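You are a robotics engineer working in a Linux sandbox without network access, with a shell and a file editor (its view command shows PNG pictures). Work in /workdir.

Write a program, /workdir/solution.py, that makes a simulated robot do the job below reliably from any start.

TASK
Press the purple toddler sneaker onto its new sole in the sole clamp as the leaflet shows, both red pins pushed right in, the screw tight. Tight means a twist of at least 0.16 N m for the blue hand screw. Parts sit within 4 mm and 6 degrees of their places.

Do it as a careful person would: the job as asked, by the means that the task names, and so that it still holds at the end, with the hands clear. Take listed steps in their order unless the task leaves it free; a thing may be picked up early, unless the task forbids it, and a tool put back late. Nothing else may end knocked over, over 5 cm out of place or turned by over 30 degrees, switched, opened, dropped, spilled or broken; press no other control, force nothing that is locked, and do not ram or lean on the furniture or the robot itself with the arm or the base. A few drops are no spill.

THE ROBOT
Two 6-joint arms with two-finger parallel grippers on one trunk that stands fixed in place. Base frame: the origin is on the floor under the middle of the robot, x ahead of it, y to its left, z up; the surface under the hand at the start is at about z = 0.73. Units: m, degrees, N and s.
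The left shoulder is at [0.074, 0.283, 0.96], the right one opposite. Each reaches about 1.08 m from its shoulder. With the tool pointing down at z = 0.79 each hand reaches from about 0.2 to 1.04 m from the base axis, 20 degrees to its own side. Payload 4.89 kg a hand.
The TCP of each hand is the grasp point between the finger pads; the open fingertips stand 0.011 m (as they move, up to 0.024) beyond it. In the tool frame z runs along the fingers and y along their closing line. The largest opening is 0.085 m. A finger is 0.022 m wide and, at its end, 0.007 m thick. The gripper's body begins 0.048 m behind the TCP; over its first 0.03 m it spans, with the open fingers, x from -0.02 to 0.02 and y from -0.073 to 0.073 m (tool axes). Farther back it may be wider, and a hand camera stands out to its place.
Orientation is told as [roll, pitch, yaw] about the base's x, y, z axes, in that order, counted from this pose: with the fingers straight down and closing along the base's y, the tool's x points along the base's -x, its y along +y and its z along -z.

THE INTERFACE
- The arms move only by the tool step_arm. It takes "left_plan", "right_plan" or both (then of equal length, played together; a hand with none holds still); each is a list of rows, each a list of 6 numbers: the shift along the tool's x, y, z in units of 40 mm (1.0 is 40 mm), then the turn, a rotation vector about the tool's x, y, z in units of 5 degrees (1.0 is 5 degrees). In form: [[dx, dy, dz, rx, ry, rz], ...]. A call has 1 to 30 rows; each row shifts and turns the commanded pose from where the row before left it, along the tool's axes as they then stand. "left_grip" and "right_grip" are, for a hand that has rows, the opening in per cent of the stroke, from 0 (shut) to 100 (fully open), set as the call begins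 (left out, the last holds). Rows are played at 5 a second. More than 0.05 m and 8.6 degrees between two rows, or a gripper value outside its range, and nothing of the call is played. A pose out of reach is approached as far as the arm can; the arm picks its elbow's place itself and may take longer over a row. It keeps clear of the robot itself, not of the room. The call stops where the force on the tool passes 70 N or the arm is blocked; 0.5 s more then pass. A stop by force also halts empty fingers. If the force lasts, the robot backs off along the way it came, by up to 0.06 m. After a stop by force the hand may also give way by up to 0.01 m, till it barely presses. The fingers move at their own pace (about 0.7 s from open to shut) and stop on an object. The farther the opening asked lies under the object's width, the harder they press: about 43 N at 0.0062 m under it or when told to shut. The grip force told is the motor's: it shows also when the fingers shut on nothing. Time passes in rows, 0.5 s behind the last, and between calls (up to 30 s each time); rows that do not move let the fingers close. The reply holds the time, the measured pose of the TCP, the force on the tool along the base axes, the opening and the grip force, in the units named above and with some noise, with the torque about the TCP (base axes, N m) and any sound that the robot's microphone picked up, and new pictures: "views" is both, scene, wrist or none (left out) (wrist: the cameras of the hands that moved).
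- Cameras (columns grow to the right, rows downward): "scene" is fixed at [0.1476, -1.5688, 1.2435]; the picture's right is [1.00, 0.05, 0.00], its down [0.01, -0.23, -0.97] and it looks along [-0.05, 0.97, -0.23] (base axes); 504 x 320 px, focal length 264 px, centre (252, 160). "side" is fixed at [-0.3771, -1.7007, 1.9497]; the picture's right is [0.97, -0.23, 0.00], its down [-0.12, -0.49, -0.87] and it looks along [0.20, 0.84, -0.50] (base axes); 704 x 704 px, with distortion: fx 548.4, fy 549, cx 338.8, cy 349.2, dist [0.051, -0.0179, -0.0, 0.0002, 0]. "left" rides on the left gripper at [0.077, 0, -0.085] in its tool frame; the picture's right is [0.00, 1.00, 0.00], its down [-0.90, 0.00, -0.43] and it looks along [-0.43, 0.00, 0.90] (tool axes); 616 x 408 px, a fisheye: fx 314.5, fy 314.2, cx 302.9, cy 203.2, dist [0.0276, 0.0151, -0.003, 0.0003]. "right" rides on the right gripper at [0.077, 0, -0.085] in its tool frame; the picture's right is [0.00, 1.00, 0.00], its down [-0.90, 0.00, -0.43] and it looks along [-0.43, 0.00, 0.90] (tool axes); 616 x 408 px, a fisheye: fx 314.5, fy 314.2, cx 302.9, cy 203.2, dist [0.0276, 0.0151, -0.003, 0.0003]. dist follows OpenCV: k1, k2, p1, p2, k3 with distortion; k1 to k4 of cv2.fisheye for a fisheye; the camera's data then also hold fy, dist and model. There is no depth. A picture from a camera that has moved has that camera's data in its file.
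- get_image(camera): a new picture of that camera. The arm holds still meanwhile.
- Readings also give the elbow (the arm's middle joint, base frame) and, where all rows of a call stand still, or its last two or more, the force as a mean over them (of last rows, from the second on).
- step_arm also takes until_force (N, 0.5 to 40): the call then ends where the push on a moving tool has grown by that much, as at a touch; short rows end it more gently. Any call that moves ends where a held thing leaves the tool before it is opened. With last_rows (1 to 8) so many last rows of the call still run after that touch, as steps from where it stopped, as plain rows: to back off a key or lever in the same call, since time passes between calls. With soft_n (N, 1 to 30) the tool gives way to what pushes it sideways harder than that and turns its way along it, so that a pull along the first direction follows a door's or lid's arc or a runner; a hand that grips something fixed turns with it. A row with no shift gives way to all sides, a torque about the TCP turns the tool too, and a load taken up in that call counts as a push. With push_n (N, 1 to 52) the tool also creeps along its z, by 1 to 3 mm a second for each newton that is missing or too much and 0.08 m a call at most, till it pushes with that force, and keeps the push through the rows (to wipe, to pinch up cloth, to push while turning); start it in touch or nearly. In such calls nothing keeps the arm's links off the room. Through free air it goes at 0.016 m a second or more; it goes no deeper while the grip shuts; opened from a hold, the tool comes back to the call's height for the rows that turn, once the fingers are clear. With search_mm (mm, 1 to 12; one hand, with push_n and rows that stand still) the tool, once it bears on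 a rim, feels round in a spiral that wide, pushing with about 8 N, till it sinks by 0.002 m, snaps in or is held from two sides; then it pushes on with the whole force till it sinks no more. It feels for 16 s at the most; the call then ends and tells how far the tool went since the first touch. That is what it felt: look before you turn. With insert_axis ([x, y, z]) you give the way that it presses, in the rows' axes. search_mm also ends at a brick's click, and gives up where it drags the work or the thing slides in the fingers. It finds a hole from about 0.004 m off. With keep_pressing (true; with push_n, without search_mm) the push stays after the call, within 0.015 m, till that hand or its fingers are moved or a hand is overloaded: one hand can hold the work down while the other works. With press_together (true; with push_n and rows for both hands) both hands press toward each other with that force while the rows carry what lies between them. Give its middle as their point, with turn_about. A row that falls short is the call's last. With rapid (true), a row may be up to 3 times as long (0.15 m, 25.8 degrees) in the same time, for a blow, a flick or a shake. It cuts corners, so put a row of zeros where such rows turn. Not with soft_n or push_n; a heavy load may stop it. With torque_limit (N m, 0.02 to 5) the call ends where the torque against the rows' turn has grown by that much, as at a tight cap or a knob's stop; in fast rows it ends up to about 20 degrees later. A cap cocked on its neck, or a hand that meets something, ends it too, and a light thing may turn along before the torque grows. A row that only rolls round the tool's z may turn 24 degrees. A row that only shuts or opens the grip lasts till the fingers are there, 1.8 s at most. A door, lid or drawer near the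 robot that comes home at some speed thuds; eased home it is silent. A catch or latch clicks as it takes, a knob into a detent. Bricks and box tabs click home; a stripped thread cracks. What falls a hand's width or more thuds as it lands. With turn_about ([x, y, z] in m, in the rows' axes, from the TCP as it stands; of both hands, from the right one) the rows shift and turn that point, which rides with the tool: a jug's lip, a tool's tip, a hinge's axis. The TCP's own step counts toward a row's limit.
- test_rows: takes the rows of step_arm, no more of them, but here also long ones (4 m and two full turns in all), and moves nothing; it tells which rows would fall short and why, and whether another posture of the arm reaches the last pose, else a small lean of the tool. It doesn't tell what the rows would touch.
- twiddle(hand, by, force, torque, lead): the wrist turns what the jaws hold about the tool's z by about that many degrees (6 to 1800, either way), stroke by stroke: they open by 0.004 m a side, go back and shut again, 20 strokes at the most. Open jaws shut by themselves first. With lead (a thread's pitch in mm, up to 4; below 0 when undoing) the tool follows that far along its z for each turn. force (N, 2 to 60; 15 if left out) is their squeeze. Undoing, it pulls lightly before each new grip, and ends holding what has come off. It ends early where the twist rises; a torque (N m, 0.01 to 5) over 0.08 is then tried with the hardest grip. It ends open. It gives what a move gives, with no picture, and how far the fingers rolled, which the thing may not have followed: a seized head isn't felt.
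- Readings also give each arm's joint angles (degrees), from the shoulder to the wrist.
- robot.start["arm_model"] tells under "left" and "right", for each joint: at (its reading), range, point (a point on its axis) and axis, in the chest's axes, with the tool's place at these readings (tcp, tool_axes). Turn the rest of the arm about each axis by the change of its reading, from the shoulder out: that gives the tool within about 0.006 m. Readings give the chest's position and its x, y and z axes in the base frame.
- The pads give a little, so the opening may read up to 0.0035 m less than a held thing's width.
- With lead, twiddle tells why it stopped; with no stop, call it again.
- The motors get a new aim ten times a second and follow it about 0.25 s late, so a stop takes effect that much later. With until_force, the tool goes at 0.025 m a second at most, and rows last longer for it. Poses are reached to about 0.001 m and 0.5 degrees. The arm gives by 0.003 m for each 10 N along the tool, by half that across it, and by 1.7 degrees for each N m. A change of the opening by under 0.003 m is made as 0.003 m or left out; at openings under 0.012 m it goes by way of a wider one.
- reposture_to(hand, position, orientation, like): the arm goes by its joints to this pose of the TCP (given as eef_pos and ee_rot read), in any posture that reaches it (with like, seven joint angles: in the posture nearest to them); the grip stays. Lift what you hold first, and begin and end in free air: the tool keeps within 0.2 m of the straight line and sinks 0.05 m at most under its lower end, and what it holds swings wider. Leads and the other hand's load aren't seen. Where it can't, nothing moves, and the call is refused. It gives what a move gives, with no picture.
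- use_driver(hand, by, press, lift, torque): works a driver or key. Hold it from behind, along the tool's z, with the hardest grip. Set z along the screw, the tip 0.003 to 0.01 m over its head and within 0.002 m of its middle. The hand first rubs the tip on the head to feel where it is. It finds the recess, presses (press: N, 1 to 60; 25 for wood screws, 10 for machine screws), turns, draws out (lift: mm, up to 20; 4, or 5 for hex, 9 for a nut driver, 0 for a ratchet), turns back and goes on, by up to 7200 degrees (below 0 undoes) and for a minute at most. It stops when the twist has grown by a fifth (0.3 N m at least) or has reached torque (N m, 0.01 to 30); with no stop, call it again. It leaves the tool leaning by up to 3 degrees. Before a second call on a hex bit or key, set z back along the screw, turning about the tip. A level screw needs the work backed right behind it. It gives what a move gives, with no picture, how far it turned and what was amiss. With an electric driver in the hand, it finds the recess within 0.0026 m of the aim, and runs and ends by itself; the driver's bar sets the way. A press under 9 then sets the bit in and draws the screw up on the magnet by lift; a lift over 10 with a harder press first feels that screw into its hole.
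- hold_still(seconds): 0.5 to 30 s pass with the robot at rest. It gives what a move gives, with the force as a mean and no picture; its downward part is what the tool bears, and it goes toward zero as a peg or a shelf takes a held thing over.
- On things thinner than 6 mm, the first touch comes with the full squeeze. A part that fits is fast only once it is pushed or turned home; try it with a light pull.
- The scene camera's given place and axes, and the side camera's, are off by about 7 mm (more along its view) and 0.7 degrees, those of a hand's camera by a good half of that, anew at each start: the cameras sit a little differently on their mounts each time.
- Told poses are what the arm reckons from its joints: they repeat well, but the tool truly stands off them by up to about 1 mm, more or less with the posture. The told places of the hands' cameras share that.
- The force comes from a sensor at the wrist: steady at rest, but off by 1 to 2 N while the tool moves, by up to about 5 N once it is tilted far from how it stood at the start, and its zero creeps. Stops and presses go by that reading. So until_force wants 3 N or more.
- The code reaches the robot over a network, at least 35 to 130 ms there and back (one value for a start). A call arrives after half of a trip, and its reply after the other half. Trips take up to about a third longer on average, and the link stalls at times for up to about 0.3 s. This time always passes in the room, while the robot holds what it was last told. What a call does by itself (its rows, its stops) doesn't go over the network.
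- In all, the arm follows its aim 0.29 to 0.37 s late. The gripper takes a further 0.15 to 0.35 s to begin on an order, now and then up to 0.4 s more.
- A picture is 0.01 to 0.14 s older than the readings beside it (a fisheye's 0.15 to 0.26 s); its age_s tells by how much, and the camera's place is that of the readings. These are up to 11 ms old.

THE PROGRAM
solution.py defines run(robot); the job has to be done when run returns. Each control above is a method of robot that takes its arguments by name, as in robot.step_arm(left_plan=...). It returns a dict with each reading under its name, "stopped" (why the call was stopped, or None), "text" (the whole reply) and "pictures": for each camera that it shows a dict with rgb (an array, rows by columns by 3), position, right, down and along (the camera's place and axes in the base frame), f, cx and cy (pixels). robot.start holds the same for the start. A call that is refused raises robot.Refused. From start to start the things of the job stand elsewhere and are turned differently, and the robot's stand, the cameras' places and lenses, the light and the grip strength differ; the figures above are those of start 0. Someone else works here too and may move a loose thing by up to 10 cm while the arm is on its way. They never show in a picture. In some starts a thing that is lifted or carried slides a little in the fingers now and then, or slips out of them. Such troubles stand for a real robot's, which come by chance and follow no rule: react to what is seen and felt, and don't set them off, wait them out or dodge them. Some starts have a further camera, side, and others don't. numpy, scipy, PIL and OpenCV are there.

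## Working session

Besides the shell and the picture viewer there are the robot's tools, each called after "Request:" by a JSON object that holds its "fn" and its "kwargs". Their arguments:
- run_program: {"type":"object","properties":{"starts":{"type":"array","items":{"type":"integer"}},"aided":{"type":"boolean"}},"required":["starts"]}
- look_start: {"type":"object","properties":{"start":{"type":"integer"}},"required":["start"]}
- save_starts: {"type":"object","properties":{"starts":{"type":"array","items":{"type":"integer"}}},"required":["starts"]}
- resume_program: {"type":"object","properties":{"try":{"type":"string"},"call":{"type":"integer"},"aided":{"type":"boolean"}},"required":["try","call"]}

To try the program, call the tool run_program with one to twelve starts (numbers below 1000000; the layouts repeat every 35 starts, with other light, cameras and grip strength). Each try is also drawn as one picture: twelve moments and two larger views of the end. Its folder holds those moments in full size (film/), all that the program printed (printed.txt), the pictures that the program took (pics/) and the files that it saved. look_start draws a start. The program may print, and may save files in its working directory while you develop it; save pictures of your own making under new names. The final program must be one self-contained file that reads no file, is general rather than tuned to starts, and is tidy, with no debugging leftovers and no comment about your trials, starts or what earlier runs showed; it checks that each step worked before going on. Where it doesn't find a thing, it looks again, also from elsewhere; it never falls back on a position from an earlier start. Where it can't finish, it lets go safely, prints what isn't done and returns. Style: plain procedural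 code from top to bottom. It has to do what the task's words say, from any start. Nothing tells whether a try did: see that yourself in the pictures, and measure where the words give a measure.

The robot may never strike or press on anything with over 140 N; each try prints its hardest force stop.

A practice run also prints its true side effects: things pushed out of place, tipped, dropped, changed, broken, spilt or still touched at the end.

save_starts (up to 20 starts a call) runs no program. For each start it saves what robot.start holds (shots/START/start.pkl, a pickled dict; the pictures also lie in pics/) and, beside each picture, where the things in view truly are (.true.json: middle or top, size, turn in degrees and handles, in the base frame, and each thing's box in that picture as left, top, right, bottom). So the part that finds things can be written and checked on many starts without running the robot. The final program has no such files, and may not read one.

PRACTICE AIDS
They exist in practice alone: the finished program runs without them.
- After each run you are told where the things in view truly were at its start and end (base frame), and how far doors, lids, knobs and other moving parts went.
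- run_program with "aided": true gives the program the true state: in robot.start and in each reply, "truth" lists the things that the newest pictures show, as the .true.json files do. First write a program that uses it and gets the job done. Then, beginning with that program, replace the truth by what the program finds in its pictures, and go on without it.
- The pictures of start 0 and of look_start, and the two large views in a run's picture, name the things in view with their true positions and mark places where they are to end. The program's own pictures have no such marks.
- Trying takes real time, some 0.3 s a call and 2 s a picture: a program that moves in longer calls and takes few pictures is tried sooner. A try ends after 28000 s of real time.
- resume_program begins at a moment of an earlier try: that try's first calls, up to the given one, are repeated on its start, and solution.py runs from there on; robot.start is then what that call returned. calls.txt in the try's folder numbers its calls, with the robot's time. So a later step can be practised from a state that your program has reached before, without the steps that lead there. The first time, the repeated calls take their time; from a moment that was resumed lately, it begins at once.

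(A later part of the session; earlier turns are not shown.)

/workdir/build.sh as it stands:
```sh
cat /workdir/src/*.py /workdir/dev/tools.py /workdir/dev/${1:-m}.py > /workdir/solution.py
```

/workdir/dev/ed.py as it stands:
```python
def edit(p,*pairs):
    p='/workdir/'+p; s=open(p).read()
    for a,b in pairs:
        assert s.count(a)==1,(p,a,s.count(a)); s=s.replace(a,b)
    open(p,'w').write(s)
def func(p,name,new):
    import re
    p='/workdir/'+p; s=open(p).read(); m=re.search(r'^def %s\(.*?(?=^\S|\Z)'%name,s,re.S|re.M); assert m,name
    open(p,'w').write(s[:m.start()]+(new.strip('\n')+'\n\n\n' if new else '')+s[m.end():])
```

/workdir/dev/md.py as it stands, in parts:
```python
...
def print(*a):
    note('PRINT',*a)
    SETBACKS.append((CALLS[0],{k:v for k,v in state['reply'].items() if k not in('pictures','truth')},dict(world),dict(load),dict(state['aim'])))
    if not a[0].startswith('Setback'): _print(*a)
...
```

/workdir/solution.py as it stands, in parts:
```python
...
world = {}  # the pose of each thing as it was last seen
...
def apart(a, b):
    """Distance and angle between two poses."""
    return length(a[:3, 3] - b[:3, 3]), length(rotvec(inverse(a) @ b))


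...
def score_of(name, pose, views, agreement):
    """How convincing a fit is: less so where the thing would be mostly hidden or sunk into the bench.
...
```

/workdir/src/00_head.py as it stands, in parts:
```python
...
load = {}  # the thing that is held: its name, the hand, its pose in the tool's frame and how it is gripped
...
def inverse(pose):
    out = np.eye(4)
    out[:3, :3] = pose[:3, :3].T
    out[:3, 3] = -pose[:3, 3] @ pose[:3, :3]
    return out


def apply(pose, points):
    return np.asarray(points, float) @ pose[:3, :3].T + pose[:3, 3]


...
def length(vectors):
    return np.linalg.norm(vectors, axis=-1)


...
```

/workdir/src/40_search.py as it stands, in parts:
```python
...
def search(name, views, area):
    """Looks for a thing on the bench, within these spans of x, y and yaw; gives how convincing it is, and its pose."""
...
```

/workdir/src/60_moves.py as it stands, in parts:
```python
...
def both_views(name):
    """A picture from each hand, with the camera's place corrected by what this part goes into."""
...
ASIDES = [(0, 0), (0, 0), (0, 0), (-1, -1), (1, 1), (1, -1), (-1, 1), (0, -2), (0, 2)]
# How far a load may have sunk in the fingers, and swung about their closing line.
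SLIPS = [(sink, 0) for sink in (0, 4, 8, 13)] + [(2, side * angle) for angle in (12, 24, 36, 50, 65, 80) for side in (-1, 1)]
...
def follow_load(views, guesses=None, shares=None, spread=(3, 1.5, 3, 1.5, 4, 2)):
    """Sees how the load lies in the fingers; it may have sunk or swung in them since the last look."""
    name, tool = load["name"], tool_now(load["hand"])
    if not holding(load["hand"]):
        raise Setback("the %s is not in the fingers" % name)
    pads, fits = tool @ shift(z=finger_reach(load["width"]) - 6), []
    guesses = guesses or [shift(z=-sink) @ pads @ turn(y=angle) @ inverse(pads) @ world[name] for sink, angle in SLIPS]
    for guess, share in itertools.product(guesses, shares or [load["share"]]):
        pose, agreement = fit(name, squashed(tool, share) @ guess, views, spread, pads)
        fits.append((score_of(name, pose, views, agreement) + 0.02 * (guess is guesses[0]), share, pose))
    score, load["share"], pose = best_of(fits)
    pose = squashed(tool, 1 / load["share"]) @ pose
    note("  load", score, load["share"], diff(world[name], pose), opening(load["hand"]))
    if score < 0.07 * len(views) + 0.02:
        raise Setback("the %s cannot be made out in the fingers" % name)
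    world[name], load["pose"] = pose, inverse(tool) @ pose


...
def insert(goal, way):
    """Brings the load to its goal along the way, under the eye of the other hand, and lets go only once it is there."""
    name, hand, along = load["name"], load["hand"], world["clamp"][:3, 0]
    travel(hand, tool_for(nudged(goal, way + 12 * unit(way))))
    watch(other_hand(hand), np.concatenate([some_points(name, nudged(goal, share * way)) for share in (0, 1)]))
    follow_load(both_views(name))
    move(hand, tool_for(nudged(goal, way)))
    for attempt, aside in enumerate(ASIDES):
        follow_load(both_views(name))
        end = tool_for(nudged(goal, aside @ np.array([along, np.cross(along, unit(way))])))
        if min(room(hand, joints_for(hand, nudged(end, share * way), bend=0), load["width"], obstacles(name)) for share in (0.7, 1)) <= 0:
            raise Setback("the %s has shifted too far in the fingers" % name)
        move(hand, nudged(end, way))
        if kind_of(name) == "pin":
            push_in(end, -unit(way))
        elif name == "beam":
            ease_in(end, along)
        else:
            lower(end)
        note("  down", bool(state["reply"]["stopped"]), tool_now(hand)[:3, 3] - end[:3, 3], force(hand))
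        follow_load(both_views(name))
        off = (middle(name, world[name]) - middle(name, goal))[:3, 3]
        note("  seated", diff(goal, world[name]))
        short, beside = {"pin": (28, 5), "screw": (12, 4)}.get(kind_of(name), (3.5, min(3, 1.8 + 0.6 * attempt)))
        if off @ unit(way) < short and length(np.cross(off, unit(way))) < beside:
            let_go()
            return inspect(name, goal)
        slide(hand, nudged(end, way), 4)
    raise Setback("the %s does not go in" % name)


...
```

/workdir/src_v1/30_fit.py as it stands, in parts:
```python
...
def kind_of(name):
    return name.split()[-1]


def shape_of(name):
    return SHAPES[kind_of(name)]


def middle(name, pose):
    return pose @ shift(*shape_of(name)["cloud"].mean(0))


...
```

```bash
cd /workdir && cat /tmp/bash_jobs.1000/a7ace9b594b1/stderr | tail; cat > dev/x.py <<'E'
exec(open('/workdir/dev/env.py').read())
A=[c for f in sorted(glob.glob('loads/*.pkl')) for c in pickle.load(open(f,'rb'))]
print(len(A))
def far(name,a,b):
    P=shape_of(name)['cloud']; return length(apply(a,P)-apply(b,P)).max()
for c in A:
    H=c['H']; k=int(np.argmax([h[3]+0.02*(j==0) for j,h in enumerate(H)]))
    d=far(c['name'],H[0][5],H[k][5])
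    if d>3 or far(c['name'],c['was'],H[k][5])>6: print(c['run'][1:3]+'_'+c['run'][9:],c['i'],c['name'][-6:],'D' if c['down'] else '-',SLIPS[k],'d%.0f'%d,'| a %.2f %.2f seen %.1f %.1f col %.2f %.2f S %.2f %.2f n %d %d'%tuple(H[j][q] for q in range(5) for j in (0,k)))
E
python dev/x.py
```

```text
1143
27_48 75 neaker D (0, 0) d0 | a 0.38 0.38 seen 1.3 1.3 col 0.84 0.84 S 0.32 0.32 n 485 485
27_48 79 neaker D (0, 0) d0 | a 0.39 0.39 seen 1.3 1.3 col 0.82 0.82 S 0.32 0.32 n 502 502
27_48 83 neaker D (0, 0) d0 | a 0.37 0.37 seen 1.3 1.3 col 0.82 0.82 S 0.30 0.30 n 499 499
27_48 105 neaker D (4, 0) d6 | a 0.35 0.39 seen 1.3 1.3 col 0.85 0.84 S 0.30 0.33 n 508 492
27_48 113 neaker D (0, 0) d0 | a 0.37 0.37 seen 1.3 1.3 col 0.84 0.84 S 0.31 0.31 n 491 491
27_48 117 neaker D (0, 0) d0 | a 0.37 0.37 seen 1.3 1.3 col 0.83 0.83 S 0.31 0.31 n 495 495
27_48 125 neaker D (0, 0) d0 | a 0.38 0.38 seen 1.3 1.3 col 0.85 0.85 S 0.32 0.32 n 507 507
27_48 133 neaker - (4, 0) d8 | a 0.34 0.38 seen 1.2 1.2 col 0.91 0.92 S 0.31 0.35 n 575 615
27_48 137 neaker D (0, 0) d0 | a 0.35 0.35 seen 1.2 1.2 col 0.91 0.91 S 0.32 0.32 n 633 633
27_48 253 screw D (2, -12) d11 | a 0.46 0.49 seen 0.9 0.8 col 0.82 0.86 S 0.37 0.42 n 198 198
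27_49 90 neaker - (13, 0) d4 | a 0.31 0.33 seen 1.1 1.1 col 0.88 0.90 S 0.28 0.30 n 664 674
27_49 94 neaker D (0, 0) d0 | a 0.32 0.32 seen 1.1 1.1 col 0.89 0.89 S 0.28 0.28 n 669 669
27_49 127 block D (0, 0) d0 | a 0.51 0.51 seen 1.8 1.8 col 0.82 0.82 S 0.42 0.42 n 219 219
27_49 144 beam - (0, 0) d0 | a 0.48 0.48 seen 1.3 1.3 col 0.95 0.95 S 0.45 0.45 n 492 492
27_50 157 screw D (2, -12) d14 | a 0.47 0.46 seen 0.8 0.8 col 0.80 0.87 S 0.37 0.40 n 207 209
27_51 36 pad - (0, 0) d0 | a 0.45 0.45 seen 1.8 1.8 col 0.96 0.96 S 0.43 0.43 n 371 371
27_51 80 neaker - (4, 0) d9 | a 0.28 0.30 seen 1.3 1.4 col 0.81 0.82 S 0.22 0.24 n 550 561
27_51 108 neaker D (0, 0) d0 | a 0.33 0.33 seen 1.5 1.5 col 0.86 0.86 S 0.29 0.29 n 517 517
27_51 110 neaker - (0, 0) d0 | a 0.36 0.36 seen 1.5 1.5 col 0.89 0.89 S 0.32 0.32 n 543 543
27_53 145 beam - (0, 0) d0 | a 0.30 0.30 seen 1.2 1.2 col 0.88 0.88 S 0.26 0.26 n 456 456
27_55 33 pad - (0, 0) d0 | a 0.53 0.53 seen 1.8 1.8 col 0.95 0.95 S 0.50 0.50 n 338 338
28_2 40 neaker - (2, 12) d24 | a 0.19 0.36 seen 1.3 1.3 col 0.59 0.87 S 0.11 0.31 n 646 522
28_2 65 block D (0, 0) d0 | a 0.55 0.55 seen 1.8 1.8 col 0.69 0.69 S 0.38 0.38 n 175 175
28_2 113 screw - (0, 0) d0 | a 0.46 0.46 seen 1.4 1.4 col 0.82 0.82 S 0.37 0.37 n 359 359
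28_57 18 pad - (0, 0) d0 | a 0.42 0.42 seen 1.8 1.8 col 0.94 0.94 S 0.40 0.40 n 354 354
28_57 22 pad D (0, 0) d0 | a 0.53 0.53 seen 1.8 1.8 col 0.93 0.93 S 0.49 0.49 n 359 359
28_57 89 st pin - (4, 0) d8 | a 0.45 0.47 seen 1.2 1.2 col 0.77 0.93 S 0.35 0.44 n 138 140
28_57 101 st pin - (4, 0) d5 | a 0.39 0.47 seen 1.2 1.2 col 0.77 0.86 S 0.30 0.40 n 159 144
28_57 116 nd pin D (8, 0) d8 | a 0.54 0.58 seen 0.8 0.7 col 0.94 0.93 S 0.50 0.54 n 60 36
28_57 123 screw - (2, 12) d4 | a 0.38 0.44 seen 1.2 1.2 col 0.76 0.78 S 0.29 0.34 n 294 292
28_58 100 nd pin D (4, 0) d5 | a 0.52 0.58 seen 0.8 0.7 col 0.94 0.93 S 0.49 0.54 n 58 36
28_60 22 pad D (0, 0) d0 | a 0.55 0.55 seen 1.8 1.8 col 0.74 0.74 S 0.41 0.41 n 394 394
28_60 43 sole - (0, 0) d0 | a 0.56 0.56 seen 1.8 1.8 col 0.71 0.71 S 0.40 0.40 n 762 762
28_61 22 pad D (0, 0) d0 | a 0.54 0.54 seen 1.8 1.8 col 0.93 0.93 S 0.50 0.50 n 369 369
28_61 32 pad - (0, 0) d0 | a 0.51 0.51 seen 1.6 1.6 col 0.91 0.91 S 0.47 0.47 n 427 427
28_61 54 neaker - (2, -12) d13 | a 0.31 0.32 seen 1.3 1.4 col 0.80 0.88 S 0.25 0.28 n 475 505
28_61 108 nd pin D (2, 50) d50 | a 0.46 0.48 seen 0.4 0.6 col 0.83 0.78 S 0.27 0.38 n 49 70
28_61 110 nd pin - (2, -50) d51 | a 0.27 0.48 seen 1.0 1.3 col 0.76 0.90 S 0.21 0.44 n 71 186
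28_61 123 screw - (0, 0) d0 | a 0.40 0.40 seen 1.3 1.3 col 0.89 0.89 S 0.36 0.36 n 239 239
28_63 29 sole - (0, 0) d0 | a 0.55 0.55 seen 1.8 1.8 col 0.66 0.66 S 0.37 0.37 n 793 793
28_63 50 neaker D (8, 0) d6 | a 0.38 0.38 seen 1.5 1.6 col 0.83 0.87 S 0.31 0.34 n 554 538
28_64 44 neaker D (0, 0) d0 | a 0.35 0.35 seen 1.3 1.3 col 0.81 0.81 S 0.28 0.28 n 733 733
28_65 18 pad - (0, 0) d0 | a 0.42 0.42 seen 1.8 1.8 col 0.94 0.94 S 0.40 0.40 n 383 383
28_65 46 neaker - (4, 0) d8 | a 0.32 0.33 seen 1.1 1.2 col 0.85 0.89 S 0.27 0.30 n 668 710
28_66 40 neaker - (0, 0) d0 | a 0.41 0.41 seen 1.2 1.2 col 0.90 0.90 S 0.37 0.37 n 631 631
28_66 62 neaker - (0, 0) d0 | a 0.23 0.23 seen 1.7 1.7 col 0.69 0.69 S 0.16 0.16 n 684 684
28_66 71 neaker - (0, 0) d0 | a 0.30 0.30 seen 1.4 1.4 col 0.78 0.78 S 0.23 0.23 n 455 455
28_66 112 st pin D (4, 0) d4 | a 0.53 0.61 seen 0.8 0.7 col 0.94 0.93 S 0.50 0.57 n 54 53
28_67 95 screw - (0, 0) d0 | a 0.43 0.43 seen 1.7 1.7 col 0.90 0.90 S 0.39 0.39 n 394 394
31_58 94 nd pin D (4, 0) d5 | a 0.56 0.59 seen 0.8 0.7 col 0.93 0.93 S 0.52 0.55 n 57 38
31_68 46 neaker - (4, 0) d2 | a 0.34 0.39 seen 1.5 1.5 col 0.87 0.84 S 0.30 0.33 n 535 536
31_68 113 screw - (2, 12) d5 | a 0.42 0.45 seen 1.3 1.2 col 0.75 0.75 S 0.31 0.34 n 292 290
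31_69 94 nd pin D (4, 0) d4 | a 0.57 0.61 seen 0.8 0.7 col 0.94 0.94 S 0.53 0.57 n 59 38
31_69 105 screw D (0, 0) d0 | a 0.47 0.47 seen 1.1 1.1 col 0.85 0.85 S 0.40 0.40 n 247 247
31_70 18 pad - (8, 0) d4 | a 0.47 0.50 seen 1.8 1.8 col 0.92 0.92 S 0.43 0.47 n 352 344
31_70 40 neaker - (0, 0) d0 | a 0.43 0.43 seen 1.2 1.2 col 0.86 0.86 S 0.37 0.37 n 649 649
31_72 34 sole - (0, 0) d0 | a 0.55 0.55 seen 1.8 1.8 col 0.70 0.70 S 0.39 0.39 n 776 776
31_73 18 pad - (0, 0) d0 | a 0.43 0.43 seen 1.8 1.8 col 0.93 0.93 S 0.41 0.41 n 344 344
31_74 40 neaker - (0, 0) d0 | a 0.38 0.38 seen 1.3 1.3 col 0.81 0.81 S 0.31 0.31 n 455 455
31_74 57 block - (0, 0) d0 | a 0.52 0.52 seen 1.9 1.9 col 0.87 0.87 S 0.45 0.45 n 207 207
31_75 86 nd pin - (4, 0) d5 | a 0.48 0.47 seen 1.3 1.3 col 0.82 0.89 S 0.39 0.42 n 184 185
31_75 88 nd pin D (2, 36) d48 | a 0.41 0.36 seen 0.4 0.6 col 0.81 0.73 S 0.24 0.27 n 47 67
31_75 90 nd pin - (2, -36) d41 | a 0.38 0.47 seen 0.9 1.2 col 0.82 0.88 S 0.31 0.41 n 85 164
31_75 96 nd pin D (2, 36) d46 | a 0.40 0.42 seen 0.4 0.6 col 0.71 0.73 S 0.25 0.31 n 49 68
31_75 98 nd pin - (2, -50) d46 | a 0.27 0.47 seen 0.9 1.2 col 0.78 0.89 S 0.21 0.42 n 81 178
31_75 100 nd pin D (2, 36) d46 | a 0.41 0.42 seen 0.4 0.5 col 0.74 0.79 S 0.22 0.32 n 48 66
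31_75 102 nd pin - (2, -36) d40 | a 0.38 0.47 seen 0.8 1.2 col 0.79 0.88 S 0.29 0.41 n 84 166
31_75 112 nd pin D (2, 36) d44 | a 0.37 0.45 seen 0.3 0.5 col 0.75 0.78 S 0.17 0.35 n 44 63
31_75 114 nd pin - (2, -50) d44 | a 0.38 0.50 seen 0.8 1.2 col 0.76 0.89 S 0.29 0.45 n 78 176
31_75 116 nd pin D (2, 24) d28 | a 0.36 0.34 seen 0.3 0.4 col 0.66 0.78 S 0.14 0.23 n 44 74
31_75 125 screw - (2, 12) d5 | a 0.41 0.44 seen 1.3 1.2 col 0.81 0.81 S 0.33 0.35 n 292 281
32_111 88 nd pin D (0, 0) d0 | a 0.62 0.62 seen 0.7 0.7 col 0.93 0.93 S 0.57 0.57 n 38 38
32_79 24 pad - (0, 0) d0 | a 0.54 0.54 seen 1.8 1.8 col 0.95 0.95 S 0.51 0.51 n 361 361
32_80 29 sole - (0, 0) d0 | a 0.53 0.53 seen 1.9 1.9 col 0.69 0.69 S 0.37 0.37 n 785 785
32_80 100 screw - (0, 0) d0 | a 0.50 0.50 seen 1.1 1.1 col 0.82 0.82 S 0.41 0.41 n 295 295
32_80 104 screw D (2, -24) d18 | a 0.45 0.49 seen 0.8 0.8 col 0.87 0.86 S 0.39 0.42 n 195 207
32_81 18 pad - (13, 0) d9 | a 0.34 0.43 seen 1.8 1.8 col 0.93 0.96 S 0.32 0.41 n 351 363
32_82 88 nd pin D (2, 50) d52 | a 0.43 0.43 seen 0.4 0.6 col 0.84 0.83 S 0.31 0.35 n 49 72
32_82 90 nd pin - (2, -50) d54 | a 0.24 0.58 seen 0.9 1.2 col 0.80 0.83 S 0.19 0.48 n 75 191
32_82 108 nd pin D (2, 50) d55 | a 0.46 0.45 seen 0.5 0.7 col 0.85 0.85 S 0.35 0.38 n 51 73
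32_82 110 nd pin - (2, -50) d57 | a 0.27 0.55 seen 0.9 1.2 col 0.74 0.82 S 0.20 0.45 n 86 191
32_83 18 pad - (0, 0) d0 | a 0.49 0.49 seen 1.8 1.8 col 0.96 0.96 S 0.47 0.47 n 380 380
32_84 104 screw D (0, 0) d0 | a 0.40 0.40 seen 1.1 1.1 col 0.73 0.73 S 0.29 0.29 n 260 260
32_85 99 screw D (2, 12) d5 | a 0.41 0.44 seen 0.9 0.9 col 0.90 0.88 S 0.37 0.39 n 184 181
32_86 99 screw D (2, -24) d22 | a 0.48 0.52 seen 0.8 0.8 col 0.83 0.88 S 0.40 0.46 n 204 216
32_86 101 screw - (2, 24) d23 | a 0.41 0.51 seen 1.0 1.0 col 0.79 0.74 S 0.33 0.38 n 268 281
32_86 103 screw D (2, -24) d22 | a 0.49 0.50 seen 0.8 0.8 col 0.83 0.88 S 0.40 0.44 n 204 215
32_86 105 screw - (2, -80) d83 | a 0.40 0.41 seen 1.0 0.8 col 0.80 0.94 S 0.32 0.38 n 273 195
```

```bash
cd /workdir && cat > dev/x.py <<'E'
exec(open('/workdir/dev/env.py').read())
A=[c for f in sorted(glob.glob('loads/*.pkl')) for c in pickle.load(open(f,'rb'))]
def far(name,a,b):
    P=shape_of(name)['cloud'][::5]; return length(apply(a,P)-apply(b,P)).max()
F={'S':lambda h:h[3],'a*col':lambda h:h[0]*h[2],'S/sqrt(col)':lambda h:h[3]/max(h[2],.2)**.5,'a':lambda h:h[0],'S*n':lambda h:h[3]*h[4]/(h[4]+100),'S/sq*n':lambda h:h[3]/max(h[2],.2)**.5*h[4]/(h[4]+100)}
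for kind in ('pad','sole','sneaker','block','beam','pin','screw'):
  for down in (False,True):
    R={k:[] for k in F}
    for c in A:
        if kind_of(c['name'])!=kind or c['down']!=down: continue
        H=c['H']; k=0 if down and kind in('pin','screw') else int(np.argmax([h[0]*h[2]**.5+0.02*(j==0) for j,h in enumerate(H)]))
        d=np.array([far(kind,H[k][5],h[5]) for h in H])
        for n,f in F.items():
            s=np.array([f(h) for h in H]); R[n].append(s[d>12].max()/s[d<4].max())
    print(kind,'D' if down else '-',len(R['S']),' | '.join('%s %s'%(n,np.sort(r)[[-1,-3,-10]]) for n,r in R.items()))
E
python dev/x.py
```

```text
pad - 103 S [0.64 0.57 0.51] | a*col [0.64 0.57 0.51] | S/sqrt(col) [0.65 0.61 0.55] | a [0.67 0.64 0.58] | S*n [0.66 0.59 0.52] | S/sq*n [0.66 0.61 0.56]
pad D 50 S [0.61 0.57 0.51] | a*col [0.61 0.57 0.52] | S/sqrt(col) [0.63 0.58 0.52] | a [0.66 0.63 0.56] | S*n [0.59 0.57 0.49] | S/sq*n [0.6  0.58 0.5 ]
sole - 94 S [0.56 0.54 0.5 ] | a*col [0.56 0.54 0.5 ] | S/sqrt(col) [0.59 0.54 0.51] | a [0.64 0.56 0.54] | S*n [0.56 0.54 0.5 ] | S/sq*n [0.59 0.55 0.51]
sole D 46 S [0.78 0.65 0.58] | a*col [0.78 0.65 0.6 ] | S/sqrt(col) [0.8  0.64 0.57] | a [1.25 1.14 0.99] | S*n [0.76 0.6  0.55] | S/sq*n [0.77 0.6  0.54]
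sneaker - 109 S [0.96 0.88 0.75] | a*col [0.96 0.88 0.75] | S/sqrt(col) [0.98 0.9  0.77] | a [0.99 0.93 0.78] | S*n [0.96 0.87 0.74] | S/sq*n [0.98 0.9  0.77]
sneaker D 58 S [1.02 0.82 0.75] | a*col [1.02 0.82 0.75] | S/sqrt(col) [1.02 0.82 0.78] | a [1.03 0.85 0.8 ] | S*n [1.02 0.82 0.75] | S/sq*n [1.03 0.82 0.77]
block - 95 S [0.74 0.66 0.59] | a*col [0.74 0.66 0.59] | S/sqrt(col) [0.74 0.67 0.62] | a [0.73 0.69 0.64] | S*n [0.73 0.64 0.58] | S/sq*n [0.72 0.65 0.61]
block D 52 S [0.93 0.89 0.8 ] | a*col [0.93 0.89 0.79] | S/sqrt(col) [0.92 0.86 0.79] | a [0.95 0.86 0.78] | S*n [0.95 0.86 0.79] | S/sq*n [0.98 0.85 0.78]
beam - 92 S [0.9  0.6  0.55] | a*col [0.9  0.6  0.55] | S/sqrt(col) [0.89 0.61 0.55] | a [0.88 0.62 0.56] | S*n [0.83 0.6  0.54] | S/sq*n [0.83 0.61 0.54]
beam D 44 S [0.61 0.57 0.49] | a*col [0.61 0.57 0.49] | S/sqrt(col) [0.62 0.58 0.49] | a [0.63 0.6  0.5 ] | S*n [0.61 0.56 0.5 ] | S/sq*n [0.62 0.58 0.5 ]
pin - 181 S [1.   0.86 0.83] | a*col [1.   0.86 0.83] | S/sqrt(col) [0.94 0.86 0.82] | a [0.91 0.89 0.83] | S*n [0.95 0.84 0.79] | S/sq*n [0.9  0.85 0.8 ]
pin D 102 S [2.06 1.47 0.95] | a*col [1.28 1.11 0.89] | S/sqrt(col) [2.   1.44 0.98] | a [1.24 1.15 0.97] | S*n [2.61 2.02 1.23] | S/sq*n [2.57 1.89 1.26]
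screw - 78 S [1.01 0.98 0.82] | a*col [1.01 0.98 0.82] | S/sqrt(col) [0.94 0.91 0.84] | a [0.91 0.86 0.83] | S*n [0.95 0.89 0.79] | S/sq*n [0.9  0.88 0.8 ]
screw D 39 S [1.14 1.08 0.78] | a*col [1.14 1.08 0.81] | S/sqrt(col) [1.1  1.06 0.81] | a [1.08 1.03 0.86] | S*n [1.16 1.09 0.79] | S/sq*n [1.12 1.07 0.83]
```

```bash
cd /workdir && python - <<'E'
import glob,re,numpy as np
for f in sorted(glob.glob('/workdir/runs/0[23][812]_*/notes.txt')):
    if not re.search('028|031|032',f): continue
    n=None; out=''
    for l in open(f):
        m=re.search(r'plan ([a-z ]+?) (True|False)',l)
        if m: 
            n=m.group(1)
            if 'pin' in n: out+=' |'
        if ' down ' in l and 'pin' in n: out+=' %.0f'%float(re.findall(r'-?\d+\.?\d*',l.split('down')[1])[0])
    if re.search(r'-[1-9]\d',out): print(f[14:-10],out)
E
```

```text
028_start57  | -49 -44 -45 0 | -1
028_start61  | -1 | -0 -45 -1
031_start70  | | -47 1 | | 0
031_start71  | -44 0 | 1
031_start74  | -44 -0 | -0
031_start75  | -0 | -1 -51 -3 -1 -50 -50 -2 -1
032_start82  | 0 | -1 -49 -44 -45 -44 -1 -45 -48 -1
```

```bash
cd /workdir && cat > dev/x.py <<'E'
exec(open('/workdir/dev/env.py').read())
A=[c for f in sorted(glob.glob('loads/*.pkl')) for c in pickle.load(open(f,'rb'))]
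for kind in ('pin','screw'):
    C=[c for c in A if kind_of(c['name'])==kind and c['down']]
    print(kind,'lowest S',np.sort([c['H'][0][3] for c in C])[:10])
    ax=0 if kind=='pin' else 2
    print(' sideways change',np.sort([length(np.delete((inverse(middle(kind,c['was']))@middle(kind,c['H'][0][5]))[:3,3],ax)) for c in C])[-14:])
E
python dev/x.py
```

```text
pin lowest S [0.14 0.17 0.22 0.24 0.25 0.27 0.28 0.31 0.35 0.36]
 sideways change [0.98 0.99 0.99 1.08 1.09 1.11 1.22 1.23 1.25 1.45 1.6  2.02 2.37 2.43]
screw lowest S [0.29 0.32 0.32 0.33 0.34 0.34 0.35 0.35 0.35 0.36]
 sideways change [0.87 0.88 0.9  0.91 0.92 1.02 1.09 1.18 1.33 1.36 1.72 1.74 1.97 2.23]
```

```bash
cd /workdir && python - <<'E'
exec(open('dev/ed.py').read())
edit('src/60_moves.py',
('''        fits.append((score_of(name, pose, views, agreement) + 0.02 * (guess is guesses[0]), share, pose))''',
 '''        likelihood = 0.02 * (guess is guesses[0]) - apart(guess, guesses[0])[1] / 2000
        fits.append((score_of(name, pose, views, agreement) + likelihood, share, pose))'''),
('''        follow_load(both_views(name))
        off = (middle''','''        follow_load(both_views(name), [world[name]] if kind_of(name) in LEEWAY else None)
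        off = (middle'''),
('''{"pin": (28, 5), "screw": (12, 4)}.get(''','''LEEWAY.get('''),
('''# How far a load may have sunk''','''# The parts that a hole guides, and how far short of their places and beside them they may be let go.
LEEWAY = {"pin": (28, 5), "screw": (12, 4)}
# How far a load may have sunk'''))
E
sh build.sh m; python -m py_compile solution.py
```

```text
(no output)
```

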